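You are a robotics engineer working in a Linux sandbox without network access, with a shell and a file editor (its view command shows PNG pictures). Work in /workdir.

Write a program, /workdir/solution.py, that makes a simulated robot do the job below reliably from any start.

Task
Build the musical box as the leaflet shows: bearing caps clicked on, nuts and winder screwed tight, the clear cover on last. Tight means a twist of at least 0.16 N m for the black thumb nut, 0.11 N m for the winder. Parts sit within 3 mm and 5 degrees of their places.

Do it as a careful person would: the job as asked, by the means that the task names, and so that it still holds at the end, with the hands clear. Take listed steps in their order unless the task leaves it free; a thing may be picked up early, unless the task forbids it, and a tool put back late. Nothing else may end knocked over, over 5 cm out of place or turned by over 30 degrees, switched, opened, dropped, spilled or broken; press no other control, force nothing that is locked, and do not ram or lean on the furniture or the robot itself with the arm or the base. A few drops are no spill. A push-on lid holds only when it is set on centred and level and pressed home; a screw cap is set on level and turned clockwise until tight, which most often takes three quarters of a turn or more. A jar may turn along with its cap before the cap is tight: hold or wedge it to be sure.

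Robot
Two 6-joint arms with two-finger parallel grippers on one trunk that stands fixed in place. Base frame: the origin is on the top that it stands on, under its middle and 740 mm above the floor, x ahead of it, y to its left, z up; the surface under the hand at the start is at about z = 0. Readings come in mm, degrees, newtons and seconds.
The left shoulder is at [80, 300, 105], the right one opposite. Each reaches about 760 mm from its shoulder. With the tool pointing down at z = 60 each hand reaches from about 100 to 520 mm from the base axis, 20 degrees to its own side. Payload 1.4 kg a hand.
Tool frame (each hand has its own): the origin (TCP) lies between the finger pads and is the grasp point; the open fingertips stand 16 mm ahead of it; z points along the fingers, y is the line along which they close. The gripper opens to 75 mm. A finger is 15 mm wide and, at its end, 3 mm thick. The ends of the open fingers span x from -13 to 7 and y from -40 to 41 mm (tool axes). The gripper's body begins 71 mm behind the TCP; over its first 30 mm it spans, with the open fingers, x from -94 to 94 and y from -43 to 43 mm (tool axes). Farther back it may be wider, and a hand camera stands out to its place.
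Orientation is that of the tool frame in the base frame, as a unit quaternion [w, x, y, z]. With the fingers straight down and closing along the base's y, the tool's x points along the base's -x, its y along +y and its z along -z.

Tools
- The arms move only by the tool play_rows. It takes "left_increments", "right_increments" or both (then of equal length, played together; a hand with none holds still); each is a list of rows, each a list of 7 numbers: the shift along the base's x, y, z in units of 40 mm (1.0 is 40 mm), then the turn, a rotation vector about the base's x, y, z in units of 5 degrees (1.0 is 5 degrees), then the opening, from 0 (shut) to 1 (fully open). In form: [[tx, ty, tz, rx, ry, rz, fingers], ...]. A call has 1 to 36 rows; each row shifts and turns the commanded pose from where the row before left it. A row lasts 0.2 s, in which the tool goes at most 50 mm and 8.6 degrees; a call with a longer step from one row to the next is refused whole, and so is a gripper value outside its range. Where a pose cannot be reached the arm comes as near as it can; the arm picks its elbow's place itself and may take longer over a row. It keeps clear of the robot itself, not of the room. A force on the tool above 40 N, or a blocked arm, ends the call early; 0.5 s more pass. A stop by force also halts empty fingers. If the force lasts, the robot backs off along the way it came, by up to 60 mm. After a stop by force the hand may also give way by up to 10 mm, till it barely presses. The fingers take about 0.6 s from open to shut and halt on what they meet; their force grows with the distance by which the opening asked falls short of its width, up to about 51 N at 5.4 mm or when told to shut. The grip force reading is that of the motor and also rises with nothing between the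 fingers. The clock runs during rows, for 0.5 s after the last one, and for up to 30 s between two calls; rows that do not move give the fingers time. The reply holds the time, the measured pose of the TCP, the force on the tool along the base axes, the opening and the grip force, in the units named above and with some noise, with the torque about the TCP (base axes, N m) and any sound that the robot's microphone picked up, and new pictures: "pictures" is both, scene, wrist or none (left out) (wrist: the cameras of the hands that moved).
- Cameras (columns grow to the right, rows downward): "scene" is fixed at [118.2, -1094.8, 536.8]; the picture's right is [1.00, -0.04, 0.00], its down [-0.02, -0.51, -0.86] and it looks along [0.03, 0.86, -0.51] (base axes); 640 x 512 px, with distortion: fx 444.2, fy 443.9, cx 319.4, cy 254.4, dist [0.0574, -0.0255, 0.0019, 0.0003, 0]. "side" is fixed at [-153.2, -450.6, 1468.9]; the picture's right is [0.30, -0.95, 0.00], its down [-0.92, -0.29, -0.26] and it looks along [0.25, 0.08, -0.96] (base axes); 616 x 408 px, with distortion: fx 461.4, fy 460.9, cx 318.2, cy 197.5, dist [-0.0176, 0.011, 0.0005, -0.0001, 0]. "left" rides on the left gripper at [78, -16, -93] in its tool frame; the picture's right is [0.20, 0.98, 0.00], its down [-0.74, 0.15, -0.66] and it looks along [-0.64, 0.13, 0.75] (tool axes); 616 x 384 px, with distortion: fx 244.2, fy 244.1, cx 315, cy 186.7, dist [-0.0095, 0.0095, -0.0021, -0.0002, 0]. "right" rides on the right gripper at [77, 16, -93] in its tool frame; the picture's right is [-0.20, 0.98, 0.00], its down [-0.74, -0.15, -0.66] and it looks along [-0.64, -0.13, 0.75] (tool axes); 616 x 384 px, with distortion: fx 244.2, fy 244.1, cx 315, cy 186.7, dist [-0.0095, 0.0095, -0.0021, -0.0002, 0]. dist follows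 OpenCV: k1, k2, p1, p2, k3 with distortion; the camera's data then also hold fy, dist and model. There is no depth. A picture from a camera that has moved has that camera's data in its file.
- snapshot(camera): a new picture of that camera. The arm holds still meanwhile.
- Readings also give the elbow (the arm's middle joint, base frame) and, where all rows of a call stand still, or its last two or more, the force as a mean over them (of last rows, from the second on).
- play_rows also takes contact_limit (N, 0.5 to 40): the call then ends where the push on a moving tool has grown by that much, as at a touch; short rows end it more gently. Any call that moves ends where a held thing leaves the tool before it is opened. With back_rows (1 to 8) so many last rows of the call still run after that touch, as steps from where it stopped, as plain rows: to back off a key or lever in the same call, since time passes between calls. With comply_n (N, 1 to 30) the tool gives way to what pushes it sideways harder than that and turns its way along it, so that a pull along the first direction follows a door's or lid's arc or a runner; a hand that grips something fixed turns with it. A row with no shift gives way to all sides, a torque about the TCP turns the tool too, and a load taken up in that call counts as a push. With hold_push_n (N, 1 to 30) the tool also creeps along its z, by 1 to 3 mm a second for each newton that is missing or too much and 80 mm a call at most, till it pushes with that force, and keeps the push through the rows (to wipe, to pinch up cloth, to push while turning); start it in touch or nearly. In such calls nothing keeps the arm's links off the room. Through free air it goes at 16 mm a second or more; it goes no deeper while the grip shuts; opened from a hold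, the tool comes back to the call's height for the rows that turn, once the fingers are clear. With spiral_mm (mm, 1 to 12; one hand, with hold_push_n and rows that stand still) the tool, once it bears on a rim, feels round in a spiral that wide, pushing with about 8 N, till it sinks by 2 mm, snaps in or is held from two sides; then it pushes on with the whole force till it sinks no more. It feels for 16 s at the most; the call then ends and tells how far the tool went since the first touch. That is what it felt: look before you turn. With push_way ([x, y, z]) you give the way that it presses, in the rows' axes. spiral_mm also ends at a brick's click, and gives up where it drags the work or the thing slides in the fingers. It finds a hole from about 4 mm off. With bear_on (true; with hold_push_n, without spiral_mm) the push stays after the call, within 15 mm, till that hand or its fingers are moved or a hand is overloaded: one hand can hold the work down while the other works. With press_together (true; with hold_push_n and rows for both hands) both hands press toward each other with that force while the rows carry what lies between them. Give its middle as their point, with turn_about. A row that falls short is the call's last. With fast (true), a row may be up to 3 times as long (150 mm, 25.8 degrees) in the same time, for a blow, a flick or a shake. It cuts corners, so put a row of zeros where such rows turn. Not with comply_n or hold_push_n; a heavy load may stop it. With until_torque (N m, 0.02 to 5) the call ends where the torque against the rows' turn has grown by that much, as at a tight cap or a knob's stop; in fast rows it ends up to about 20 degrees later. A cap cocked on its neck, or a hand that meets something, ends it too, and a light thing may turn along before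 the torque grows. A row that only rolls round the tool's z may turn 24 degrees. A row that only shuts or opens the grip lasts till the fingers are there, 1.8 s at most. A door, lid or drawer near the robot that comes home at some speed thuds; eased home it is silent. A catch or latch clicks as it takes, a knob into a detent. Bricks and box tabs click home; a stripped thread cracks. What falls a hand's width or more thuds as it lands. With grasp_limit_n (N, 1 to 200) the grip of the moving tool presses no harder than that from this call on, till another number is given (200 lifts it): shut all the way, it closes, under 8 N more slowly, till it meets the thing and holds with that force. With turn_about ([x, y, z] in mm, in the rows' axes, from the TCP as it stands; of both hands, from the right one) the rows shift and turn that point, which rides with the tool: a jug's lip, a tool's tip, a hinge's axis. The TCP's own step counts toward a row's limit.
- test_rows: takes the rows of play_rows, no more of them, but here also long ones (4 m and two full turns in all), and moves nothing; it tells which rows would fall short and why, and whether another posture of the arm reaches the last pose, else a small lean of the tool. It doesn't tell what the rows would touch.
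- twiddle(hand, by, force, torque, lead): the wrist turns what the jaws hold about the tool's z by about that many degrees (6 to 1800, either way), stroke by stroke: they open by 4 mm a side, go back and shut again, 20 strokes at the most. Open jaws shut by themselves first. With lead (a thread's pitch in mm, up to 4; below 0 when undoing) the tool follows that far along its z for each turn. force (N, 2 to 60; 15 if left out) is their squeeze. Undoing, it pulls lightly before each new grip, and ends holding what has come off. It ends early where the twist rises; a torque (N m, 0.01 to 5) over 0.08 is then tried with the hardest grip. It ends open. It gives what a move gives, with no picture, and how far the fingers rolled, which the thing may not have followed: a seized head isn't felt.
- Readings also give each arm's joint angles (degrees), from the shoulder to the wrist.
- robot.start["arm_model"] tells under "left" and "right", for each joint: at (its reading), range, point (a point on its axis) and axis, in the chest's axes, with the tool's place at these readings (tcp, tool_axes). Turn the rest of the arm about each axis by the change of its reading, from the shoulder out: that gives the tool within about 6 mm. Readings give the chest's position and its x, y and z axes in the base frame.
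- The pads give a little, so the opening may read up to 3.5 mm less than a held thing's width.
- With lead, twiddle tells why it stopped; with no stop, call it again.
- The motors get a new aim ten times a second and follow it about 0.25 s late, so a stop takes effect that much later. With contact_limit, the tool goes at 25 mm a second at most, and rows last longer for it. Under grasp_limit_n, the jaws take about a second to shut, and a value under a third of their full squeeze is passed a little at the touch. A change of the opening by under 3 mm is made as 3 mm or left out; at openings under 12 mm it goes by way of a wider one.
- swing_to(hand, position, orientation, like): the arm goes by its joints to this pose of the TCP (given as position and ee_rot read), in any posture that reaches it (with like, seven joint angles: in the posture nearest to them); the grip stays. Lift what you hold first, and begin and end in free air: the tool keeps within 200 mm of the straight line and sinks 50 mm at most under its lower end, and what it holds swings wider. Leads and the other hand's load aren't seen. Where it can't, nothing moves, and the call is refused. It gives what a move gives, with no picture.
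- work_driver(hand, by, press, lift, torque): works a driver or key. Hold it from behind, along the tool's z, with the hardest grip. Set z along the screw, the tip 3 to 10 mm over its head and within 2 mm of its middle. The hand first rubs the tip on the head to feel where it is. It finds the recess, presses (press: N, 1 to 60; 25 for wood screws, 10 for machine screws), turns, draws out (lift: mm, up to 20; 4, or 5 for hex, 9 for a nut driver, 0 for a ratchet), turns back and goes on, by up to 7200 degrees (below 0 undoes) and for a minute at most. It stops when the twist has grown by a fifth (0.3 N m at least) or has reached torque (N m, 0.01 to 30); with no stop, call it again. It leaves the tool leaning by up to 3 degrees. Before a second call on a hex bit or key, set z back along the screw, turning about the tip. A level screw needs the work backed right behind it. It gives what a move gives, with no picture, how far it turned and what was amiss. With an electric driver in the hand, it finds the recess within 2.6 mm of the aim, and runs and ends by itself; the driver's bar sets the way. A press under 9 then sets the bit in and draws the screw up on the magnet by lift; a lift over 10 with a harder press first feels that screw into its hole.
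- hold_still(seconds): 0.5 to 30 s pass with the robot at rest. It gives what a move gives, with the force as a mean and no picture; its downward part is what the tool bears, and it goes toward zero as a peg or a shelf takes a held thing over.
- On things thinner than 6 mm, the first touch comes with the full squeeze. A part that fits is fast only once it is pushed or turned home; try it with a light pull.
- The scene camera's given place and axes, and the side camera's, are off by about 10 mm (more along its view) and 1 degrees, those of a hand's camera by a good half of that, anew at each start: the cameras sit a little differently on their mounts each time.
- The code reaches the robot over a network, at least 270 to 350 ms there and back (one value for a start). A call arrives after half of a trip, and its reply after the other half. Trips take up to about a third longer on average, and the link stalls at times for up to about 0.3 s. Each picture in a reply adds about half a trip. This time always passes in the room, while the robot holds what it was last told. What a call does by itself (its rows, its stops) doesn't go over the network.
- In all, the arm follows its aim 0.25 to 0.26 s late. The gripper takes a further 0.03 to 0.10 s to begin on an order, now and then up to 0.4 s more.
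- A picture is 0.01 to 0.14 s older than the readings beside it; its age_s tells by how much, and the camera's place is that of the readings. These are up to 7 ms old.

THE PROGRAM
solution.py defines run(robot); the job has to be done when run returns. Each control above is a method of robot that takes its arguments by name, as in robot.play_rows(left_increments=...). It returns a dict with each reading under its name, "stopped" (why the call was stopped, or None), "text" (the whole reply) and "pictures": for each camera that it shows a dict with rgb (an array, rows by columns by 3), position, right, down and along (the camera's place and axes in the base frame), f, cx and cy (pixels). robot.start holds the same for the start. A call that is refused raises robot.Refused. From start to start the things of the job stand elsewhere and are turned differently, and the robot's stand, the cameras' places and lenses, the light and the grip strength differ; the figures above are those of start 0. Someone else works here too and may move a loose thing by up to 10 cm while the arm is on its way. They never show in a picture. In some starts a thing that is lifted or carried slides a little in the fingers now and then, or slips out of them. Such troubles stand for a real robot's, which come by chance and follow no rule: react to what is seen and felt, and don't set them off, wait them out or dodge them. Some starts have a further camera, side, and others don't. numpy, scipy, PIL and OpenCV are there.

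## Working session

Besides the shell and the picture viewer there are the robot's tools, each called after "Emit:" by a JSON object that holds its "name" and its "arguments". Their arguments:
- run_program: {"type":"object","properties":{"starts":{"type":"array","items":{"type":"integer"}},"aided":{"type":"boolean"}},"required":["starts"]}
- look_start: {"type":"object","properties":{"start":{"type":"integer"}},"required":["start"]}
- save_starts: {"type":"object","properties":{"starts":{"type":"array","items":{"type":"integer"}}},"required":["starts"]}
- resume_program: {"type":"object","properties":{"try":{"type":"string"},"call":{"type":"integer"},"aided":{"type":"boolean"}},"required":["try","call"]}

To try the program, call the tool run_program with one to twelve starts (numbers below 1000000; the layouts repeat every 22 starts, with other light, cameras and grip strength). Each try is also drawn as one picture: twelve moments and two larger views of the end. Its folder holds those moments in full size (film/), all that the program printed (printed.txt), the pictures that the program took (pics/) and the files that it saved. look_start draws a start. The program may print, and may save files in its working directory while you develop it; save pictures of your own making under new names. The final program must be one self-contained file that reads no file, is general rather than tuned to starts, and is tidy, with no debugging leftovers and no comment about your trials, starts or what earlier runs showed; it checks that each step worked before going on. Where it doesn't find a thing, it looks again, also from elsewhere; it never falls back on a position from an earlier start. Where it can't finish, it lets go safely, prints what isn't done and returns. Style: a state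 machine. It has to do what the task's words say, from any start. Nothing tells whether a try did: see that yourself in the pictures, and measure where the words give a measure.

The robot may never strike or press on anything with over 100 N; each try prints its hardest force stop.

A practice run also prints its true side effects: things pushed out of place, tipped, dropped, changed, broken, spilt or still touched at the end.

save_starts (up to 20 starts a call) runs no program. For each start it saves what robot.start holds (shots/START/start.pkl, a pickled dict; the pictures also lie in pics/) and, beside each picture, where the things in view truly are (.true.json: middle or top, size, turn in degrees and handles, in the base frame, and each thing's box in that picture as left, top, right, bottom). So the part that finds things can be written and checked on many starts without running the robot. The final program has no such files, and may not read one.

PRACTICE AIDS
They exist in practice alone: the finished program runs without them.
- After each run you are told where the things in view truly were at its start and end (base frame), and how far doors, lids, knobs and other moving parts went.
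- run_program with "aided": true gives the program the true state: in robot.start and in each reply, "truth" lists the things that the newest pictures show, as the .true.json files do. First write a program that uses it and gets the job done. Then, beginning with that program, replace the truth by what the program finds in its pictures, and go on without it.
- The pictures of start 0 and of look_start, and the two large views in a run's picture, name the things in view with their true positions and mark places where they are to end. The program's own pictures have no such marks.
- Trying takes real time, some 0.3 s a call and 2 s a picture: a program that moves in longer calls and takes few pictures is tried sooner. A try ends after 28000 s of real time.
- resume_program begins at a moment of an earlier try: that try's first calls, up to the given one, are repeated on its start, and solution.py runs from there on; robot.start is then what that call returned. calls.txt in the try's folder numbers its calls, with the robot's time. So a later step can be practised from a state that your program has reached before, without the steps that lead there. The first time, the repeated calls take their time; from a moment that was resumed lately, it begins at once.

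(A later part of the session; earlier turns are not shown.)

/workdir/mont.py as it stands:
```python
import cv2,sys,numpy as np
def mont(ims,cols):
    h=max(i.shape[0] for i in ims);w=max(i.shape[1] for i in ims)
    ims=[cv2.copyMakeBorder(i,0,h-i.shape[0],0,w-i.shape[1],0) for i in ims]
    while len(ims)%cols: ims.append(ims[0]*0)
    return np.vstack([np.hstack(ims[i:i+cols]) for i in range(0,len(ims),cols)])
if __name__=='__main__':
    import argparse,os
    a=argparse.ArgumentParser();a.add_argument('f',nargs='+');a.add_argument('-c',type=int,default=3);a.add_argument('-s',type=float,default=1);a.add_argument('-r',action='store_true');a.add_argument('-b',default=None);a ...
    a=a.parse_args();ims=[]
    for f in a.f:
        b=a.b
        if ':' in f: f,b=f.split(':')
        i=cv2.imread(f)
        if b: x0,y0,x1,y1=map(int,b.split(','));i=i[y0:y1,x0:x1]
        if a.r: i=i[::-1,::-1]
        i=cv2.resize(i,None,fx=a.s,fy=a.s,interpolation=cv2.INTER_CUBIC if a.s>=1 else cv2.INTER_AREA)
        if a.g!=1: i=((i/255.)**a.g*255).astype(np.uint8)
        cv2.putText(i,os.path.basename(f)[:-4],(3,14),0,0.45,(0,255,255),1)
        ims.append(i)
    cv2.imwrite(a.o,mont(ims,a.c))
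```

```bash
cd /workdir && cat exp3.py; echo ------; cat exp5.py; echo -----; cat hz.py dv.py truth.py; ls runs
```

```text
sys.path.insert(0,'/workdir')
NAMES={'pinned cylinder':'cylinder','steel comb':'comb','copper clamp bar':'bar','spring barrel':'barrel','governor wheel':'wheel','air brake':'brake','clear cover':'cover','bearing cap':'cap','black thumb nut':'nut','winder':'winder'}
BY={0:-160,5:-160,7:-160,8:-160,19:-160,2:40,11:40,20:40,10:90,21:90,14:-60}
def things(s):
    th=[]
    for ss in (s%22, s%22+22):
        for f in glob.glob(f'/workdir/shots/{ss}/pics/*.true.json'): th+=json.load(open(f))['things']
    return th
def true_pose(t):
    k=NAMES[t['name']];x,y,z=t['centre'];yaw=t['yaw'];f=t['foot_top_z'][0]
    if k=='cap': return flat(x,y,0,yaw+90)@CAP_LYING
    if k=='winder': return flat(x,y,0,yaw)@WINDER_LYING
    if k=="cylinder": return flat(x,y,z,yaw+180)@turn(1,-1.7 if z<16 else 0)
    if k in('comb','bar','cover'): return flat(x,y,f,yaw+90)
    return flat(x,y,0,yaw)
SEATS={'cylinder':[(flat(22.2,-3.07,57.9,90),0)],'cap':[(shift(*p,51.9),3) for p in POSTS],'comb':[(shift(-21.5,-5.07,52.3),16)],'bar':[(shift(-36.25,-5.07,58.3),1.5)],'nut':[(shift(*p,62.3),0) for p in STUDS],
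 'barrel':[(shift(*ARBOR,33.9),0)],'winder':[(shift(*ARBOR,55),6)],'brake':[(flat(*BRAKE_PIN,35.9,90),0)],'wheel':[(shift(*WHEEL_PIN,33.9),0)],'cover':[(shift(z=21.6),0)]}
ENTRY={'cylinder':10,'cap':12.1,'comb':20.7,'bar':14.7,'nut':10.7,'barrel':31.2,'winder':10.1,'brake':27.5,'wheel':21.3,'cover':65}
def setup(H,s,th):
    B=H.belief;s=s%22
    B.base=B.add('base',BASE);B.put(B.base,flat(225 if s in(13,21) else 275,BY.get(s,140),0,0),variance(3,3,.3,.1,.1,1))
    H.room.fixtures.append((Shape([('',prism([(245,0),(440,0),(400,268)],-410,10))],step=10),B.base.T.copy()))
    for t in th:
        if t['name'] in NAMES:
            k=NAMES[t['name']];T=true_pose(t)
            if any(b.name==k and np.linalg.norm(b.T[:3,3]-T[:3,3])<14 for b in B.bodies): continue
            B.put(B.add(k,KINDS[k].shape),T,variance(3,3,.4,.4,.6,3))
def spots_for(H,b):
    obs=H.room.obstacles(b);g=np.array([(x,y,5) for x in range(100,460,20) for y in range(-480,200,20)],float)
    d=np.min([sh.distance(apply(inv(T),g)) for sh,T in obs],0)-b.shape.radius;spots=[]
    for _ in range(14):
        i=np.argmax(np.minimum(d,60)-0.03*np.linalg.norm(g[:,:2]-(200,-80),axis=1))
        if d[i]<15: break
        spots.append(g[i,:2]);d[np.linalg.norm(g-g[i],axis=1)<70]=-1
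    return spots
def look_base(H,arm):
    B=H.belief;n=0
    for dx,dy,yaw,pitch in((-20,-70,30,8),(-30,0,0,12),(-20,50,75,15),(-20,-40,-30,5)):
        T=B.base.T@pose(facing(yaw*arm.side,pitch),(dx,dy*arm.side,135))
        if leeway(B.reading_for(arm,T))>4:
            H.travel(arm,T,look=True);H.sight(arm.picture(),B.base)
def fetch(H,b,i=0):
    B=H.belief;seat,drop=SEATS[b.name][i];kind=KINDS[b.name]
    for _ in range(4):
        leg=Route(H.room,b,kind,[B.base.T@seat@t for t in ([turn(2,a) for a in range(0,180,5)] if b.name=='winder' else ROUND[:1])],drop,spots_for(H,b)).legs[0];arm=leg.arm
        log('== take',b.name,arm.name,kind.grips.index(leg.grip),leg.last);H.take(b,leg);log('truth',truth(b.name),'believed',apply(B.where(b),b.shape.centre))
        leg=Route(H.room,b,kind,[B.base.T@seat@t for t in ([turn(2,a) for a in range(0,180,5)] if b.name=='winder' else ROUND[:1])],drop,spots_for(H,b),arm,Grip(inv(b.T),leg.grip.width,0,leg.grip.fitting)).legs[0]
        if leg.last: return arm,inv(B.base.T)@leg.rest
        H.set_down(b,leg);log('truth',truth(b.name),'believed',apply(B.where(b),b.shape.centre))
def hover(H,arm,b,seat):
    B=H.belief;e=ENTRY[b.name];at=lambda h:raised(B.base.T@seat@inv(b.T),h)
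    H.travel(arm,at(e+15),look=True);p=arm.picture();H.sight(p,b);H.sight(p,B.base)
    arm.glide(at(e+5),look=True);p=arm.picture();H.sight(p,b);H.sight(p,B.base)
    H.align(arm,lambda:at(e+3),.5);log('truth',truth(b.name),'believed',apply(B.where(b),b.shape.centre));off(H,b,seat)
    return at
def off(H,b,seat):
    B=H.belief;T=B.where(b);S=B.base.T@seat;log('  offset',b.name,T[:3,3]-S[:3,3],spin_of(T[:3,:3]@S[:3,:3].T));return T[2,3]-S[2,3]
def check(H,arm,b,seat,h=30):
    B=H.belief;arm.glide(raised(arm.tool,h),15,look=True);p=arm.picture();H.sight(p,B.base);log('truth',truth(b.name))
    B.put(b,B.base.T@seat,variance(1,1,5,3,3,3));H.sight(p,b);off(H,b,seat);b.seat=seat
def drop_in(H,b,i=0,depth=-2):
    arm,seat=fetch(H,b,i);at=hover(H,arm,b,seat);e=ENTRY[b.name]
    arm.glide(at(max(depth,e-4)),2,contact_limit=6);h=off(H,b,seat)
    if h>max(depth,e-4)+2.5 and b.name in('barrel','brake','wheel','bar'):
        arm.play(rest=2,hold_push_n=6,spiral_mm=3,push_way=[0,0,-1]);h=off(H,b,seat)
    if depth<e-4:
        arm.glide(raised(arm.tool,depth-h),4,contact_limit=6);off(H,b,seat)
    arm.play(look=True);log('truth',truth(b.name))
    return arm,seat
def mark(H,name): log('MARK',name,DEV['calls']);pickle.dump((H,DEV['calls']),open(f'mark_{name}.pkl','wb'))
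def tw(H,arm,b,seat,**k):
    arm.note(H.robot.twiddle(hand=arm.name,**k));arm.opening=arm.gap;off(H,b,seat);arm.play(look=True);log('truth',truth(b.name));log('tool',twist_of(inv(H.belief.base.T@seat)@arm.tool@inv(pose(DOWN))))
def stroke(H,arm,b,seat,angle,**k):
    B=H.belief;C=B.base.T@seat;T0=arm.tool;n=math.ceil(abs(angle)/7.5);q0=B.reading_for(arm,T0)
    R0=arm.reading_at(q0);ax=shift(*B.where(b)[:3,3]) if arm.load else shift(*C[:3,3])
    rs=[arm.reading_at(B.reading_for(arm,ax@turn(2,angle*(i+1)/n)@inv(ax)@T0)) for i in range(n)]
    return arm.play(rs,**k)
def touch_test(H,R):
    B=H.belief;R.opening=30
    for pitch in(0,25,-25,44):
        G=B.base.T@flat(22,-3,PLATE_TOP,80 if pitch>=0 else 100)@pinch(0,pitch,0)
        try:
            H.travel(R,raised(G,25),look=True);H.sight(R.picture(),B.base);R.glide(raised(G,-8),4,contact_limit=5,look=True)
            log('PLATE TOUCH',pitch,lowest(inv(B.base.T)@R.tool,fingertips(R.gap))[2]-PLATE_TOP);H.sight(R.picture(),B.base);log('PLATE TOUCH',pitch,lowest(inv(B.base.T)@R.tool,fingertips(R.gap))[2]-PLATE_TOP);R.glide(raised(R.tool,40))
        except Setback as e: log(e)
def run(robot):
    s=int(os.getcwd().split('start')[-1]);H=Hands(Recorder(robot));B=H.belief
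    for a in H.arms: log('fingers',B.see_fingers(a.picture()))
    setup(H,s,things(s));R=H.arms[0];look_base(H,R)
    get=lambda k:[b for b in B.bodies if b.name==k and b.seat is None][0]
    if s in(5,8): touch_test(H,R)
    for k in {0:['cylinder','cap'],7:['barrel','winder'],8:['nut'],5:['nut'],19:['comb','bar','nut']}[s]:
        i=int(k=='cap1');k=k.rstrip('1');b=get(k);mark(H,k+str(i))
        try:
            if k=='nut':
                arm,seat=fetch(H,b,i)
                while leeway(B.reading_for(arm,B.base.T@seat@turn(2,10)@inv(b.T)))>8: seat=seat@turn(2,10)
                at=hover(H,arm,b,seat);log('scale',B.x[b.scale]);arm.glide(at(0),2,contact_limit=5,look=True);off(H,b,seat);log('truth',truth(b.name));mark(H,'nutin')
                if s==5:
                    for _ in range(4):
                        stroke(H,arm,b,seat,-50,hold_push_n=4,look=True);off(H,b,seat);log('truth',truth(b.name))
                        if not arm.glide(raised(arm.tool,5),2,contact_limit=4): arm.glide(raised(arm.tool,-12),2,contact_limit=4)
                        off(H,b,seat)
                if s==8:
                    arm.play(rest=2,hold_push_n=5,spiral_mm=2.5,push_way=[0,0,-1],look=True);off(H,b,seat);log('truth',truth(b.name))
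                    stroke(H,arm,b,seat,-200,hold_push_n=4,look=True);off(H,b,seat);log('truth',truth(b.name))
                tw(H,arm,b,seat,by=360,force=25,lead=1.0);tw(H,arm,b,seat,by=720,force=25,lead=1.0,torque=.2)
                continue
            arm,seat=drop_in(H,b,i,{'comb':15.5,'bar':0}.get(k,-2));mark(H,k+str(i)+'in')
            if k=='cap':
                for f in(10,20,30): arm.glide(raised(arm.tool,-15),3,contact_limit=f,look=True);off(H,b,seat);log('truth',truth(b.name))
                arm.play([raised(arm.reading,3)])
            H.let_go(arm,2);check(H,arm,b,seat)
        except Setback as e: log('SETBACK',e);print('setback',k,e);break
------
sys.path.insert(0,'/workdir')
NAMES={'pinned cylinder':'cylinder','steel comb':'comb','copper clamp bar':'bar','spring barrel':'barrel','governor wheel':'wheel','air brake':'brake','clear cover':'cover','bearing cap':'cap','black thumb nut':'nut','winder':'winder'}
BY={0:-160,5:-160,7:-160,8:-160,19:-160,2:40,11:40,20:40,10:90,21:90,14:-60}
def things(s):
    th=[]
    for ss in (s%22, s%22+22):
        for f in glob.glob(f'/workdir/shots/{ss}/pics/*.true.json'): th+=json.load(open(f))['things']
    return th
def true_pose(t):
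    k=NAMES[t['name']];x,y,z=t['centre'];yaw=t['yaw'];f=t['foot_top_z'][0]
    if k=='cap': return flat(x,y,0,yaw+90)@CAP_LYING
    if k=='winder': return flat(x,y,0,yaw)@WINDER_LYING
    if k=="cylinder": return flat(x,y,z,yaw+180)@turn(1,-1.7 if z<16 else 0)
    if k in('comb','bar','cover'): return flat(x,y,f,yaw+90)
    return flat(x,y,0,yaw)
SEATS={'cylinder':[(flat(22.2,-3.07,57.9,90),0)],'cap':[(shift(*p,51.9),3) for p in POSTS],'comb':[(shift(-21.5,-5.07,52.3),16)],'bar':[(shift(-36.25,-5.07,58.3),1.5)],'nut':[(shift(*p,62.3),0) for p in STUDS],
 'barrel':[(shift(*ARBOR,33.9),0)],'winder':[(shift(*ARBOR,55),6)],'brake':[(flat(*BRAKE_PIN,35.9,90),0)],'wheel':[(shift(*WHEEL_PIN,33.9),0)],'cover':[(shift(z=21.6),0)]}
ENTRY={'cylinder':10,'cap':12.1,'comb':20.7,'bar':14.7,'nut':10.7,'barrel':31.2,'winder':10.1,'brake':27.5,'wheel':21.3,'cover':65}
def setup(H,s,th):
    B=H.belief;s=s%22
    B.base=B.add('base',BASE);B.put(B.base,flat(225 if s in(13,21) else 275,BY.get(s,140),0,0),variance(3,3,.3,.1,.1,1))
    H.room.fixtures.append((Shape([('',prism([(245,0),(440,0),(400,268)],-410,10))],step=10),B.base.T.copy()))
    for t in th:
        if t['name'] in NAMES:
            k=NAMES[t['name']];T=true_pose(t)
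            if any(b.name==k and np.linalg.norm(b.T[:3,3]-T[:3,3])<14 for b in B.bodies): continue
            B.put(B.add(k,KINDS[k].shape),T,variance(3,3,.4,.4,.6,3))
def spots_for(H,b):
    obs=H.room.obstacles(b);g=np.array([(x,y,5) for x in range(100,460,20) for y in range(-480,200,20)],float)
    d=np.min([sh.distance(apply(inv(T),g)) for sh,T in obs],0)-b.shape.radius;spots=[]
    for _ in range(14):
        i=np.argmax(np.minimum(d,60)-0.03*np.linalg.norm(g[:,:2]-(200,-80),axis=1))
        if d[i]<15: break
        spots.append(g[i,:2]);d[np.linalg.norm(g-g[i],axis=1)<70]=-1
    return spots
def look_base(H,arm):
    B=H.belief;n=0
    for dx,dy,yaw,pitch in((-20,-70,30,8),(-30,0,0,12),(-20,50,75,15),(-20,-40,-30,5)):
        T=B.base.T@pose(facing(yaw*arm.side,pitch),(dx,dy*arm.side,135))
        if leeway(B.reading_for(arm,T))>4:
            H.travel(arm,T,look=True);H.sight(arm.picture(),B.base)
def fetch(H,b,i=0):
    B=H.belief;seat,drop=SEATS[b.name][i];kind=KINDS[b.name]
    for _ in range(4):
        leg=Route(H.room,b,kind,[B.base.T@seat@t for t in ([turn(2,a) for a in range(0,180,5)] if b.name=='winder' else ROUND[:1])],drop,spots_for(H,b)).legs[0];arm=leg.arm
        log('== take',b.name,arm.name,kind.grips.index(leg.grip),leg.last);H.take(b,leg);log('truth',truth(b.name),'believed',apply(B.where(b),b.shape.centre))
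        leg=Route(H.room,b,kind,[B.base.T@seat@t for t in ([turn(2,a) for a in range(0,180,5)] if b.name=='winder' else ROUND[:1])],drop,spots_for(H,b),arm,Grip(inv(b.T),leg.grip.width,0,leg.grip.fitting)).legs[0]
        if leg.last: return arm,inv(B.base.T)@leg.rest
        H.set_down(b,leg);log('truth',truth(b.name),'believed',apply(B.where(b),b.shape.centre))
def hover(H,arm,b,seat):
    B=H.belief;e=ENTRY[b.name];at=lambda h:raised(B.base.T@seat@inv(b.T),h)
    H.travel(arm,at(e+15),look=True);p=arm.picture();H.sight(p,b);H.sight(p,B.base)
    arm.glide(at(e+5),look=True);p=arm.picture();H.sight(p,b);H.sight(p,B.base)
    H.align(arm,lambda:at(e+3),.5);log('truth',truth(b.name),'believed',apply(B.where(b),b.shape.centre));off(H,b,seat)
    return at
def off(H,b,seat):
    B=H.belief;T=B.where(b);S=B.base.T@seat;log('  offset',b.name,T[:3,3]-S[:3,3],spin_of(T[:3,:3]@S[:3,:3].T));return T[2,3]-S[2,3]
def check(H,arm,b,seat,h=30):
    B=H.belief;arm.glide(raised(arm.tool,h),15,look=True);p=arm.picture();H.sight(p,B.base);log('truth',truth(b.name))
    B.put(b,B.base.T@seat,variance(1,1,5,3,3,3));H.sight(p,b);off(H,b,seat);b.seat=seat
def drop_in(H,b,i=0,depth=-2):
    arm,seat=fetch(H,b,i);at=hover(H,arm,b,seat);e=ENTRY[b.name]
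    arm.glide(at(max(depth,e-4)),2,contact_limit=6);h=off(H,b,seat)
    if h>max(depth,e-4)+2.5 and b.name in('barrel','brake','wheel','bar'):
        arm.play(rest=2,hold_push_n=6,spiral_mm=3,push_way=[0,0,-1]);h=off(H,b,seat)
    if depth<e-4:
        arm.glide(raised(arm.tool,depth-h),4,contact_limit=6);off(H,b,seat)
    arm.play(look=True);log('truth',truth(b.name))
    return arm,seat
def mark(H,name): log('MARK',name,DEV['calls']);pickle.dump((H,DEV['calls']),open(f'mark_{name}.pkl','wb'))
def tw(H,arm,b,seat,**k):
    arm.note(H.robot.twiddle(hand=arm.name,**k));arm.opening=arm.gap;off(H,b,seat);arm.play(look=True);log('truth',truth(b.name));log('tool',twist_of(inv(H.belief.base.T@seat)@arm.tool@inv(pose(DOWN))))
def stroke(H,arm,b,seat,angle,**k):
    B=H.belief;C=B.base.T@seat;T0=arm.tool;n=math.ceil(abs(angle)/7.5);q0=B.reading_for(arm,T0)
    R0=arm.reading_at(q0);ax=shift(*B.where(b)[:3,3]) if arm.load else shift(*C[:3,3])
    rs=[arm.reading_at(B.reading_for(arm,ax@turn(2,angle*(i+1)/n)@inv(ax)@T0)) for i in range(n)]
    return arm.play(rs,**k)
def touch_test(H,R):
    B=H.belief;R.opening=30
    for pitch in(0,25,-25,44):
        G=B.base.T@flat(22,-3,PLATE_TOP,80 if pitch>=0 else 100)@pinch(0,pitch,0)
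        try:
            H.travel(R,raised(G,25),look=True);H.sight(R.picture(),B.base);R.glide(raised(G,-8),4,contact_limit=5,look=True)
            log('PLATE TOUCH',pitch,lowest(inv(B.base.T)@R.tool,fingertips(R.gap))[2]-PLATE_TOP);H.sight(R.picture(),B.base);log('PLATE TOUCH',pitch,lowest(inv(B.base.T)@R.tool,fingertips(R.gap))[2]-PLATE_TOP);R.glide(raised(R.tool,40))
        except Setback as e: log(e)
def resume(robot,path):
    H,n=pickle.load(open(path,'rb'));H.robot=Recorder(robot);DEV['calls']=n
    for a in H.arms: a.robot=H.robot;a.note(robot.start)
    return H
def run(robot):
    H=resume(robot,'/workdir/runs/011_start19/mark_nutin.pkl');B=H.belief;arm=H.arms[0];b=arm.load
    C=B.base.T@shift(*STUDS[0],0);hold=inv(b.T);z=B.where(b)[2,3];yaw0=bearing(B.where(b)[:,0])
    at=lambda yaw,z:flat(*C[:2,3],z,yaw)@hold
    hi=lo=yaw=yaw0
    while leeway(B.reading_for(arm,at(hi+2,z)))>8: hi+=2
    while leeway(B.reading_for(arm,at(lo-2,z)))>8: lo-=2
    log('range',lo,hi)
    def go(y0,y1,z0,z1,step,**k):
        n=math.ceil(abs(y1-y0)/step);return arm.play([arm.reading_at(B.reading_for(arm,at(y0+(y1-y0)*(i+1)/n,z0+(z1-z0)*(i+1)/n))) for i in range(n)],**k)
    for it in range(16):
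        stop=go(yaw,lo,z,z-(yaw-lo)/360*.85,7.5,until_torque=.08,look=it%3==0);now=yaw-(yaw-bearing((arm.tool@b.T)[:,0])+20)%360+20;z-=(yaw-now)/360*.85;yaw=now;log('yaw',yaw,'z',z,(arm.tool@b.T)[:3,3]-C[:3,3],truth('nut')[:1])
        if stop: break
        arm.grip(34);go(yaw,hi,z,z,22,fast=True);yaw=hi;log('back',(arm.tool@b.T)[:3,3]-C[:3,3]);arm.grip(0)
    arm.grip(34);go(yaw,hi-30,z,z,22,fast=True);yaw=hi-30;arm.grip(0);arm.play(look=True);log(truth('nut')[:1])
    for i in range(30):
        R0=arm.reading;arm.play([R0@turn(2,2.0)],rest=3,look=i%3==2);log('step',i,bearing((arm.tool@b.T)[:,0]),arm.reply['right_torque'][2],truth('nut')[:1])
        if abs(arm.reply['right_torque'][2])>1.5: break
-----
exec(open('dv.py').read())
from truth import things
NAMES={'pinned cylinder':'cylinder','steel comb':'comb','copper clamp bar':'bar','spring barrel':'barrel','governor wheel':'wheel','air brake':'brake','clear cover':'cover','bearing cap':'cap','black thumb nut':'nut','winder':'winder'}
BY={0:-160,5:-160,7:-160,8:-160,19:-160,2:40,11:40,20:40,10:90,21:90,14:-60}
SURV=[0,1,2,3,4,5,9,10,13,14,20,21]
def true_pose(t):
    k=NAMES[t['name']];x,y,z=t['centre'];yaw=t['yaw'];f=t['foot_top_z'][0]
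    if k=='cap': return flat(x,y,0,yaw+90)@CAP_LYING
    if k=='winder': return flat(x,y,0,yaw)@WINDER_LYING
    if k=="cylinder": return flat(x,y,z,yaw+180)@turn(1,-1.7 if z<16 else 0)
    if k in('comb','bar','cover'): return flat(x,y,f,yaw+90)
    return flat(x,y,0,yaw)
def true_base(s): s%=22;return flat(225 if s in(13,21) else 275,BY.get(s,140),0,0)
def true_parts(s):
    out=[]
    for t in things(s):
        if t['name'] in NAMES:
            k=NAMES[t['name']];T=true_pose(t)
            if not any(a==k and np.linalg.norm(b[:3,3]-T[:3,3])<14 for a,b in out): out.append((k,T))
    return out
def start_of(s):
    d=f'runs/008_start{s}/'
    return rd(f'shots/{s}/start.pkl'),[rd(f) for f in sorted(glob.glob(d+'right_survey*.pkl'))]
import pickle,time,sys,glob,json,os
for f in sorted(glob.glob('/workdir/src/[a-z]_*.py')):
    if f[13] in os.environ.get('MODS','abcdefghijklmnopqrstuvwxy'): exec(compile(open(f).read(),f,'exec'))
from mont import mont
np.set_printoptions(precision=2,suppress=True,linewidth=200)
def rd(f): return pickle.load(open(f,'rb'))
def reading(r,h):
    w,x,y,z=r[h+'_ee_rot'];return pose(Rotation.from_quat([x,y,z,w]).as_matrix(),r[h+'_position'])
def campose(p):
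    u,_,vt=np.linalg.svd(np.array([p['right'],p['down'],p['along']]).T);return pose(u@vt,p['position'])
class FakeArm:
    def __init__(s,B,name,start):
        s.name=name;s.side=1 if name=='right' else -1;s.slot=B.allot(B.ARM_SPREAD);s.load=0;s.B=B;s.foot=shift(60,-300*s.side,0);s.set(start);s.believed_at=s.joints
        s.mount=inv(reading(start,name))@campose(start['pictures'][name])
    def set(s,r):
        s.joints=joints_for(reading(r,s.name),s.side);s.gap=r[s.name+'_finger_gap']
    def pic(s,r):
        s.set(r);s.B.travel(s,s.joints);p=Picture(r['pictures'][s.name],s);p.r=r;return p
def draw(pic,items,scale=2,crop=None,gamma=0.8):
    im=cv2.resize(pic.rgb[:,:,::-1],None,fx=scale,fy=scale,interpolation=cv2.INTER_CUBIC);im=((im/255.)**gamma*255).astype(np.uint8)
    for k,(shape,T,others) in enumerate(items):
        for u,v in (Outline(pic,shape,T,others).uv+.5)*scale-.5:
            cv2.circle(im,(int(u+.5),int(v+.5)),1 if scale>4.5 else 0,[(255,0,255),(0,0,255),(255,255,0)][k%3],-1)
    if crop is not None:
        x,y,r=crop;im=cv2.getRectSubPix(im,(int(2*r*scale),int(2*r*scale)),(float(x*scale),float(y*scale)))
    return im
BASEXY={0:(275,-160),1:(275,140),2:(275,40),10:(275,90),14:(275,-60),21:(225,90),3:(275,140),4:(275,140),5:(275,-160),9:(275,140),13:(225,140),20:(275,40)}
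bpar=dict(ph=21,pc=2,pw=2,px=60.1,py=114.4,pz=32,cw=1.5,ch=1.5,bx0=-47,bx1=-21.3,by0=-54.7,by1=44.6,bz=50.2,sx=-35.1,sy0=-37,sy1=26.9,sr=2.5,sz=71.4,ax=-24.3,ay=85.8,az=66.5,ar=3,
 kx=-21.1,ky=-91.8,kz=60.5,kr=1.5,fr=5,fz=34,wx=21.9,wy=-92,wz=53.2,wr=1.5,qx=22.6,qy0=-67.4,qy1=61.3,qw=8.8,qt=4,qz=49,qz2=62,qi=3.4,qi2=6.9,qz3=58,lx=75,ly=130,tc=1.5,sc=1.2,ac=1.2)
def mkbase(p):
    g=type('g',(),p)
    so=[('walnut',np.vstack([slab(g.lx,g.ly,0,g.ph-g.pc),slab(g.lx-g.pw,g.ly-g.pw,0,g.ph)[1::2]])),
        ('brass',np.vstack([slab(g.px,g.py,g.ph,g.pz-g.ch),slab(g.px-g.cw,g.py-g.cw,0,g.pz)[1::2]])),
        ('',box(g.bx0,g.bx1,g.by0,g.by1,g.pz,g.bz))]
    pin=lambda x,y,r,z0,z1,c: ('',lathe([(r,z0),(r,z1-c*1.5),(r-c,z1)],x,y))
    so+=[pin(g.sx,g.sy0,g.sr,g.bz,g.sz,g.sc),pin(g.sx,g.sy1,g.sr,g.bz,g.sz,g.sc),pin(g.ax,g.ay,g.ar,g.pz,g.az,g.ac),pin(g.kx,g.ky,g.kr,g.fz,g.kz,.8),('',rod(g.fr,g.pz,g.fz,g.kx,g.ky)),pin(g.wx,g.wy,g.wr,g.pz,g.wz,.8)]
    for y in(g.qy0,g.qy1):
        so.append(('',box(g.qx-g.qw,g.qx+g.qw,y-g.qt,y+g.qt,g.pz,g.qz)))
        for s in(1,-1): so.append(('',prism([(g.qx+s*g.qi,g.qz),(g.qx+s*g.qw,g.qz),(g.qx+s*g.qw,g.qz2),(g.qx+s*g.qi2,g.qz2),(g.qx+s*g.qi,g.qz3)],y-g.qt,y+g.qt)))
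    return so
def bundle(obs,make,par,free,sched=((4,1.5),(4,1.5),(3,1.2),(3,1),(3,.8),(2,.6),(2,.6)),psig=2,holes=None,step=1.5,prior=None):
    """obs: [pic,T,others,spread]; make(par)->solids; holes(par)->holes"""
    par=dict(par);p0=dict(par)
    def verts(p): return [np.asarray(v,float) for _,v in make(p)]+[lathe([(r,z)],x,y)[::2] for x,y,z,r in (holes(p) if holes else ())]
    mv=[np.zeros(6) for o in obs];Ts=[o[1] for o in obs]
    for reach,sig in sched:
        S=Shape(make(par),holes(par) if holes else (),step);vs=verts(par);V=np.vstack(vs);own=np.concatenate([[i]*len(v) for i,v in enumerate(vs)])
        Wt=np.zeros((len(S.points),len(V)))
        for i in range(len(S.points)):
            c=np.nonzero(own==S.owner[i])[0];d=V[c]-S.points[i];t=d@S.tangents[i];off=np.linalg.norm(d-np.outer(t,S.tangents[i]),axis=1)
            a=np.argmin(off+1e3*(t>0));b=np.argmin(off+1e3*(t<0));Wt[i,c[a]]+=t[b]/(t[b]-t[a]);Wt[i,c[b]]+=-t[a]/(t[b]-t[a])
        dP=np.array([Wt@((np.vstack(verts({**par,k:par[k]+.02}))-V)/.02) for k in free]).reshape(len(free),len(S.points),3)
        data=[]
        for o,T in zip(obs,Ts):
            O=Outline(o[0],S,T,o[2]);Jp=O.jacobian()
            data.append((np.c_[Jp,np.einsum('kij,ij->ik',dP[:,O.index],Jp[:,:3])],*(o[0].edges_near(O.uv,O.normals,reach) if len(Jp) else (np.zeros((0,3)),)*2),O.weights,O.index))
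        N=6*len(obs);x=np.zeros(N+len(free))
        for it in range(5):
            H=np.zeros((len(x),len(x)));g=np.zeros(len(x));rs=[];ws=[];w0s=[]
            for i,(A,pl,st,w0,_) in enumerate(data):
                cols=np.r_[6*i:6*i+6,N:len(x)];pr=A@x[cols]
                w=st*np.exp(-0.5*((pl-pr[:,None])/sig)**2);sw=w.sum(1);tg=(w*pl).sum(1)/(sw+1e-9);ww=w0*sw/(sw+0.15)
                H[np.ix_(cols,cols)]+=A.T@(A*ww[:,None]);g[cols]+=A.T@(ww*tg);rs.append(tg-pr);ws.append(ww);w0s.append(w0)
                K=np.linalg.inv(obs[i][3]+1e-6*np.eye(6));H[6*i:6*i+6,6*i:6*i+6]+=K;g[6*i:6*i+6]-=K@mv[i]
            for j,k in enumerate(free):
                ps=(prior or {}).get(k,psig);H[N+j,N+j]+=1/ps**2;g[N+j]+=(p0[k]-par[k])/ps**2
            x=np.linalg.solve(H,g)
        mv=[m+x[6*i:6*i+6] for i,m in enumerate(mv)];Ts=[o[1]@twist(m) for o,m in zip(obs,mv)]
        for j,k in enumerate(free): par[k]=round(float(par[k]+x[N+j]),2)
    r=np.concatenate(rs);w=np.concatenate(ws);print('rms %.2f support %.2f'%(np.sqrt((w*r*r).sum()/w.sum()),w.sum()/np.concatenate(w0s).sum()))
    sd=np.sqrt(np.diag(np.linalg.inv(H)))[N:];print(' '.join(f'{k}={par[k]}'+('?' if e>.25 else '') for k,e in zip(free,sd)))
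    idx=np.concatenate([d[4] for d in data]);S.sup=np.bincount(idx,w,len(S.points))/(np.bincount(idx,np.concatenate(w0s),len(S.points))+1e-9);S.cnt=np.bincount(idx,None,len(S.points))
    return Ts,par,S,mv
class PA:
    def __init__(s,r,h): s.side=1 if h=='right' else -1;s.joints=joints_for(reading(r,h),s.side);s.gap=r[h+'_finger_gap'];s.load=0
def loadpic(f,h):
    r=rd(f);p=Picture(r['pictures'][h],PA(r,h));p.r=r;p.colour=p.light=p.red=p.blue=None;return p
import json,glob,pickle,sys
import numpy as np
def things(s):
    th={}
    for ss in (s%22, s%22+22):
        for f in glob.glob(f'shots/{ss}/pics/*.true.json'):
            for t in json.load(open(f))['things']:
                th[(t['name'],tuple(np.round(np.array(t['centre'])/6)))]=t
    return list(th.values())
if __name__=='__main__':
    import cv2
    tiles=[]
    for s in range(22):
        T=things(s)
        im=np.full((420,520,3),255,np.uint8)
        def P(x,y): return (int(200-y*0.4+0),int(340-x*0.55*0.4/0.55*1.0*1.3))
        sc=0.42
        def P(x,y): return (int(round(200-y*sc)),int(round(330-x*sc)))
        for yy in (300,-300):
            cv2.circle(im,P(60,yy),int(35*sc),(0,0,0),2)
        for t in T:
            c=t['centre'];sz=t['size'];a=np.radians(t['yaw'])
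            u=np.array([np.cos(a),np.sin(a)]);v=np.array([-u[1],u[0]])
            pts=[P(*(np.array(c[:2])+i*u*sz[0]/2+j*v*sz[1]/2)) for i,j in((1,1),(1,-1),(-1,-1),(-1,1))]
            cv2.polylines(im,[np.array(pts)],True,(200,0,0),1)
            cv2.putText(im,t['name'].split()[-1][:4],P(c[0],c[1]),0,0.4,(0,0,200),1)
        cv2.putText(im,str(s),(5,20),0,0.7,(0,0,0),2)
        cv2.rectangle(im,(0,0),(519,419),(0,0,0),1)
        tiles.append(im[60:400])
        cv2.putText(tiles[-1],str(s),(5,20),0,0.7,(0,0,0),2)
        print(s,'; '.join(f"{t['name'].split()[-1]} {t['centre'][0]:.0f},{t['centre'][1]:.0f},{t['centre'][2]:.0f} y{t['yaw']:.0f} t{t['tilt']}" for t in sorted(T,key=lambda t:t['name']) if t['name'] not in('black piano key','key block','fall board','front strip')))
    tiles+= [tiles[0]*0+255]*2
    for k in range(2):
        cv2.imwrite(f'v/lay{k}.png',np.vstack([np.hstack(tiles[k*12+i*3:k*12+i*3+3]) for i in range(4)]))
003_start1
004_start0
005_start22
006_start0
007_start1
007_start3
007_start4
008_start0
008_start1
008_start10
008_start13
008_start14
008_start2
008_start20
008_start21
008_start3
008_start4
008_start5
008_start9
009_start0
009_start19
009_start5
009_start7
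009_start8
010_start0
010_start19
010_start5
010_start7
010_start8
011_start0
011_start19
011_start5
011_start7
011_start8
012_start0
012_start5
013_start19
014_start19
```

View /workdir/start0/pics/000_scene.png

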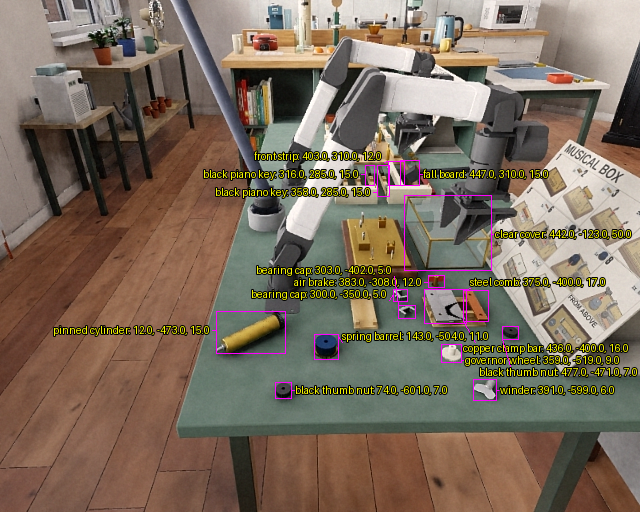

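```bash
cd /workdir && tail -n 45 runs/012_start0/log.txt | cut -c1-260; echo; tail -n 30 runs/014_start19/log.txt | cut -c1-260; ls runs/012_start0 runs/012_start5
```

```text
#98 t283 r  n4 [ 0.   0.   0.  -0.1  0.  -2. ]  -> p [242.0, -137.9, 80.4] F [-0.2, -0.6, -0.3] M [-0.09, 0.16, 0.19] gap 22.0 55.0  
step 15 100.25155705549155 0.19 [([238.0, -133.0, 69.0], -120.0, 0, [63.0, 76.0])]
#99 t284 r  n4 [ 0.   0.   0.  -0.1  0.  -2. ]  -> p [242.0, -138.0, 80.4] F [0.4, -1.1, 0.2] M [-0.04, 0.09, 0.13] gap 22.0 55.3  
step 16 98.14528510501214 0.13 [([238.0, -133.0, 69.0], -121.0, 0, [63.0, 76.0])]
#100 t286 r  n4 [ 0.   0.   0.  -0.1  0.  -2. ] {'pictures': 'wrist'} -> p [242.1, -138.0, 80.3] F [-0.7, 0.4, 2.9] M [0.04, 0.04, 0.34] gap 22.0 55.1  
step 17 96.35360662028144 0.34 [([238.0, -133.0, 69.0], -123.0, 0, [63.0, 76.0])]
#101 t288 r  n4 [ 0.   0.   0.  -0.1 -0.  -2. ]  -> p [242.3, -137.9, 80.2] F [2.1, 1.5, 5.2] M [-0.08, 0.13, 0.28] gap 21.8 55.1  
step 18 94.16333925934765 0.28 [([238.0, -133.0, 69.0], -123.0, 0, [63.0, 76.0])]
#102 t290 r  n4 [ 0.   0.   0.  -0.1  0.  -2. ]  -> p [242.1, -137.9, 80.0] F [1.3, 0.2, 2.5] M [0.04, 0.1, 0.12] gap 21.8 54.8  
step 19 92.1333487560956 0.12 [([238.0, -133.0, 69.0], -124.0, 0, [63.0, 76.0])]
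#103 t291 r  n4 [ 0.   0.   0.  -0.1  0.  -2. ] {'pictures': 'wrist'} -> p [242.1, -137.9, 80.2] F [-0.6, 0.2, 0.2] M [-0.08, -0.04, 0.07] gap 21.6 55.5  
step 20 89.54953527024259 0.07 [([238.0, -133.0, 69.0], -124.0, 0, [63.0, 76.0])]
#104 t293 r  n4 [ 0.   0.   0.  -0.1  0.  -2. ]  -> p [241.9, -137.6, 80.1] F [-0.4, -1.0, 1.8] M [0.12, -0.16, 0.05] gap 21.4 54.8  
step 21 87.11408832638338 0.05 [([238.0, -133.0, 69.0], -124.0, 0, [63.0, 76.0])]
#105 t295 r  n4 [ 0.   0.   0.  -0.1  0.  -2. ]  -> p [242.0, -137.7, 80.2] F [-0.5, -0.9, -0.3] M [-0.08, -0.03, -0.01] gap 21.1 54.9  
step 22 84.92757736043586 -0.01 [([238.0, -133.0, 69.0], -124.0, 0, [63.0, 76.0])]
#106 t296 r  n4 [ 0.   0.   0.  -0.1  0.  -2. ] {'pictures': 'wrist'} -> p [241.7, -137.0, 80.3] F [2.3, 1.6, 3.8] M [-0.12, 0.18, -0.12] gap 20.8 54.7  
step 23 82.48734766662521 -0.12 [([238.0, -133.0, 69.0], -124.0, 0, [63.0, 76.0])]
#107 t298 r  n4 [ 0.   0.   0.  -0.1  0.  -2. ]  -> p [242.0, -137.3, 80.2] F [1.9, 1.9, 4.7] M [-0.1, 0.05, -0.04] gap 20.6 54.9  
step 24 80.9531059205512 -0.04 [([238.0, -133.0, 69.0], -124.0, 0, [63.0, 76.0])]
#108 t300 r  n4 [ 0.   0.   0.  -0.1  0.  -2. ]  -> p [242.0, -137.3, 80.4] F [0.3, -0.2, 0.4] M [0.04, -0.04, 0.13] gap 20.6 54.9  
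step 25 79.8053436543389 0.13 [([238.0, -133.0, 69.0], -124.0, 0, [63.0, 76.0])]
#109 t302 r  n4 [ 0.   0.   0.  -0.1  0.  -2. ] {'pictures': 'wrist'} -> p [242.1, -137.1, 80.2] F [-1.5, -0.1, 1.2] M [0.02, -0.27, 0.18] gap 20.5 54.9  
step 26 78.26700254560622 0.18 [([238.0, -133.0, 69.0], -124.0, 0, [63.0, 76.0])]
#110 t303 r  n4 [ 0.   0.   0.  -0.1  0.  -2. ]  -> p [242.2, -137.2, 80.4] F [0.3, 1.3, 1.9] M [-0.08, -0.14, 0.21] gap 20.5 54.9  
step 27 76.38668374645965 0.21 [([238.0, -133.0, 69.0], -126.0, 0, [63.0, 76.0])]
#111 t305 r  n4 [ 0.   0.   0.  -0.1  0.  -2. ]  -> p [242.2, -137.1, 80.3] F [-1.6, 1.4, 2.0] M [-0.23, -0.19, 0.29] gap 20.5 55.0  
step 28 74.42063537146454 0.29 [([238.0, -133.0, 69.0], -127.0, 0, [63.0, 76.0])]
#112 t306 r  n4 [ 0.   0.   0.  -0.1  0.  -2. ] {'pictures': 'wrist'} -> p [242.3, -137.3, 80.2] F [-0.9, 1.6, 3.0] M [-0.17, -0.24, 0.33] gap 20.5 55.2  
step 29 72.47300392629136 0.33 [([238.0, -133.0, 69.0], -129.0, 0, [63.0, 76.0])]
runs/012_start0:
calls.txt
film
film.png
pics
printed.txt
scan.pkl
solution.py

runs/012_start5:
calls.txt
film
film.png
pics
printed.txt
scan.pkl
solution.pytail: cannot open 'runs/012_start0/log.txt' for reading: No such file or directory
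```

```bash
cd /workdir && python3 truth.py | sed 's/ t0.0//g; s/ t0;/;/g' | cut -c1-420
```

```text
0 brake 383,-308,12 y-179; cap 300,-350,5 y-164 t90; cap 303,-402,5 y122 t90; nut 74,-601,7 y31; nut 477,-471,7 y171; cover 442,-123,50 y-89; bar 436,-400,16 y-90; wheel 359,-519,9 y63; cylinder 12,-473,15 y-144 t2; barrel 143,-504,11 y92; comb 375,-400,17 y-90; winder 391,-599,6 y-48 t106
1 brake 452,-37,12 y20; cap 329,-250,5 y62 t90; cap 308,-30,5 y-81 t90; nut 307,-203,7 y-46; nut 25,-142,7 y6; cover 448,140,50 y-90; rest 313,-118,7 y-95; bar 353,-122,16 y-95; wheel 429,-227,9 y-57; base 275,140,37 y-90; cylinder 106,-73,20 y-73; barrel 132,-248,11 y-88; comb 293,-117,17 y-95; winder 226,-223,6 y-151 t106
2 brake 432,-316,12 y-121; cap 294,-384,5 y-23 t90; cap 446,-236,5 y-75 t90; nut 329,-290,7 y158; nut 420,-181,7 y-65; cover 441,49,50 y-88; rest 318,-179,7 y-87; bar 359,-177,16 y-87; wheel 151,-307,9 y44; cylinder 219,-239,20 y-80; barrel 193,-391,11 y109; comb 298,-180,17 y-87; winder 119,-125,6 y-134 t106
3 brake 355,-265,12 y-180; cap 224,-206,5 y-132 t90; cap 320,-117,5 y-43 t90; nut 321,-191,7 y141; nut 300,-262,7 y142; cover 441,156,50 y-91; rest 395,-100,7 y-90; bar 436,-100,16 y-90; wheel 481,-119,9 y-49; base 275,140,37 y-90; cylinder 113,28,15 y-63 t2; barrel 116,-174,11 y179; comb 375,-100,17 y-90; winder 437,-16,6 y-169 t106
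4 brake 482,-17,12 y91; cap 234,-314,5 y-26 t90; cap 318,-259,5 y-56 t90; nut 62,-61,7 y37; nut 488,-108,7 y-19; cover 440,137,50 y-92; rest 395,-100,7 y-90; bar 436,-100,16 y-90; wheel 155,-106,9 y22; base 275,140,37 y-90; cylinder 268,-85,18 y-49 t12; barrel 241,-248,11 y40; comb 375,-100,17 y-90; winder 404,-190,6 y161 t106
5 brake 452,-470,12 y126; cap 428,-550,5 y-15 t90; cap 152,-508,5 y146 t90; nut 355,-600,7 y82; nut 302,-620,7 y134; cover 448,-160,50 y-90; bar 489,-360,16 y-100; wheel 235,-501,9 y169; cylinder 314,-432,15 y78 t2; barrel 165,-612,11 y-5; comb 429,-350,17 y-100; winder 141,-392,6 y173 t106
6 brake 215,-53,12 y175; cap 377,-52,5 y-92 t90; cap 200,-207,5 y76 t90; nut 402,-216,7 y-116; nut 429,-81,7 y-122; cover 441,155,50 y-92; rest 328,-129,7 y-95; bar 369,-133,16 y-95; wheel 158,-77,9 y-24; base 275,140,37 y-90; cylinder 121,40,20 y-119; barrel 84,-155,11 y-70; comb 308,-128,17 y-95; winder 221,-295,6 y-56 t106
7 brake 220,-536,12 y-126; cap 453,-464,5 y-1 t90; cap 160,-247,5 y-116 t90; nut 273,-536,7 y142; nut 313,-629,7 y118; cover 439,-201,50 y-90; bar 407,-403,16 y-97; wheel 373,-511,9 y114; cylinder 244,-426,20 y-97; barrel 91,-555,11 y107; comb 346,-396,17 y-97; winder 352,-573,6 y-56 t106
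8 brake 392,-613,12 y-142; cap 262,-550,5 y-60 t90; cap 482,-478,5 y33 t90; nut 300,-349,7 y-74; nut 219,-493,7 y96; cover 440,-137,50 y-91; bar 435,-404,16 y-90; wheel 295,-411,9 y112; cylinder 108,-475,15 y173 t2; barrel 112,-553,11 y-48; comb 374,-404,17 y-90; winder 453,-304,6 y-56 t106
9 brake 324,-272,12 y-44; cap 472,-172,5 y-40 t90; cap 147,26,5 y-161 t90; nut 385,-270,7 y46; nut 91,-6,7 y103; cover 448,140,50 y-90; rest 384,-109,7 y-87; bar 425,-107,16 y-87; wheel 7,-177,9 y134; base 275,140,37 y-90; cylinder 243,-31,16 y3 t101; barrel 248,-221,11 y67; comb 364,-110,17 y-87; winder 341,-215,6 y121 t106
10 brake 229,-85,12 y-150; cap 160,-75,5 y-69 t90; cap 305,-295,5 y-65 t90; nut 438,-67,7 y-155; nut 368,-370,7 y76; cover 437,92,50 y-89; rest 395,-150,7 y-90; bar 436,-150,16 y-90; wheel 397,-313,9 y-94; cylinder 88,-112,20 y-88; barrel 247,-197,11 y-47; comb 375,-150,17 y-90; winder 249,-270,6 y-49 t106
11 brake 413,-365,12 y147; cap 211,-332,5 y-137 t90; cap 389,-99,5 y0 t90; nut 359,-309,7 y-70; nut 295,-322,7 y-178; cover 444,51,50 y-90; rest 395,-200,7 y-90; bar 436,-200,16 y-90; wheel 261,-176,9 y-65; cylinder 88,-144,19 y-33 t2; barrel 263,-266,11 y69; comb 375,-200,17 y-90; winder 465,-117,6 y148 t106
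12 brake 96,-146,12 y-178; cap 314,-105,5 y-178 t90; cap 320,-33,5 y29 t90; nut 349,-267,7 y43; nut 416,-311,7 y-64; cover 442,155,50 y-91; rest 440,-83,7 y-77; bar 480,-73,16 y-77; wheel 369,-187,9 y-28; base 275,140,37 y-90; cylinder 216,-91,20 y-85; barrel 108,-46,11 y178; comb 421,-87,17 y-77; winder 161,-293,6 y-132 t106
13 brake 438,-109,12 y-40; cap 263,-174,5 y-18 t90; cap 412,-19,5 y10 t90; nut 137,-233,7 y-54; nut 282,-277,7 y-20; cover 398,140,50 y-90; rest 345,-100,7 y-90; bar 386,-100,16 y-90; wheel 95,62,9 y-27; base 225,140,37 y-90; cylinder 89,-110,15 y24 t56; barrel 339,-221,11 y82; comb 325,-100,17 y-90; winder 249,-103,6 y-54 t106
14 brake 340,-458,12 y-27; cap 485,-243,5 y57 t90; cap 273,-508,5 y24 t90; nut 482,-297,7 y-128; nut 148,-215,7 y19; cover 437,-89,50 y-90; rest 394,-318,7 y-97; bar 435,-323,16 y-97; wheel 426,-426,9 y-72; cylinder 91,-474,15 y-107 t2; barrel 300,-241,11 y-2; comb 374,-316,17 y-97; winder 179,-450,6 y27 t106
15 brake 286,-62,12 y150; cap 475,-168,5 y-179 t90; cap 71,-171,5 y177 t90; nut 179,-191,7 y122; nut 398,-303,7 y-132; cover 443,127,50 y-89; rest 393,-102,7 y-93; bar 434,-105,16 y-93; wheel 283,-257,9 y151; base 275,140,37 y-90; cylinder 31,-103,15 y16 t2; barrel 425,-241,11 y5; comb 373,-101,17 y-93; winder 310,-198,6 y-43 t106
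16 brake 328,-285,12 y-26; cap 419,-262,5 y175 t90; cap 432,-13,5 y4 t90; nut 290,-188,7 y-150; nut 200,-242,7 y-83; cover 448,140,50 y-90; rest 402,-123,7 y-91; bar 443,-124,16 y-91; wheel 242,-41,9 y117; base 275,140,37 y-90; cylinder 118,-32,20 y-77; barrel 215,-160,11 y-122; comb 383,-122,17 y-91; winder 50,-156,6 y122 t106
17 brake 337,-313,12 y166; cap 140,-27,5 y72 t90; cap 460,-129,5 y-136 t90; nut 249,-286,7 y-61; nut 327,-49,7 y132; cover 443,147,50 y-89; rest 342,-151,7 y-119; bar 377,-171,16 y-119; wheel 182,-277,9 y170; base 275,140,37 y-90; cylinder 187,-177,15 y-4 t2; barrel 305,-259,11 y-5; comb 324,-141,17 y-119; winder 484,-40,6 y-165 t106
18 brake 382,-261,12 y106; cap 323,-27,5 y43 t90; cap 314,-243,5 y-136 t90; nut 222,-207,7 y-178; nut 292,-156,7 y-139; cover 443,163,50 y-92; rest 423,-117,7 y-67; bar 461,-101,16 y-67; wheel 135,-119,9 y167; base 275,140,37 y-90; cylinder 104,11,20 y-82; barrel 251,-94,11 y41; comb 405,-125,17 y-67; winder 420,0,6 y-17 t106
19 brake 447,-476,12 y-67; cap 392,-479,5 y153 t90; cap 288,-521,5 y178 t90; nut 167,-589,7 y115; nut 165,-234,7 y7; cover 441,-185,50 y-88; bar 435,-383,16 y-91; wheel 131,-382,9 y-153; cylinder 367,-617,15 y-12 t2; barrel 233,-527,11 y177; comb 374,-382,17 y-91; winder 289,-357,6 y38 t106
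20 brake 425,-245,12 y127; cap 375,-375,5 y16 t90; cap 188,-373,5 y27 t90; nut 186,-217,7 y136; nut 322,-294,7 y59; cover 448,40,50 y-90; rest 333,-177,7 y-85; bar 374,-173,16 y-85; wheel 387,-318,9 y157; cylinder 62,-107,18 y161 t5; barrel 227,-296,11 y-89; comb 313,-179,17 y-85; winder 451,-159,6 y51 t106
21 brake 226,-190,12 y159; cap 349,-291,5 y-123 t90; cap 197,-318,5 y36 t90; nut 234,-100,7 y109; nut 324,-351,7 y-48; cover 386,83,50 y-92; rest 386,-181,7 y-118; bar 423,-200,16 y-118; wheel 200,-243,9 y55; leaflet 569,-110,133 y-90; cylinder 22,-117,18 y161 t5; barrel 264,-316,11 y-108; comb 369,-171,17 y-118; winder 182,-107,6 y170 t106
```

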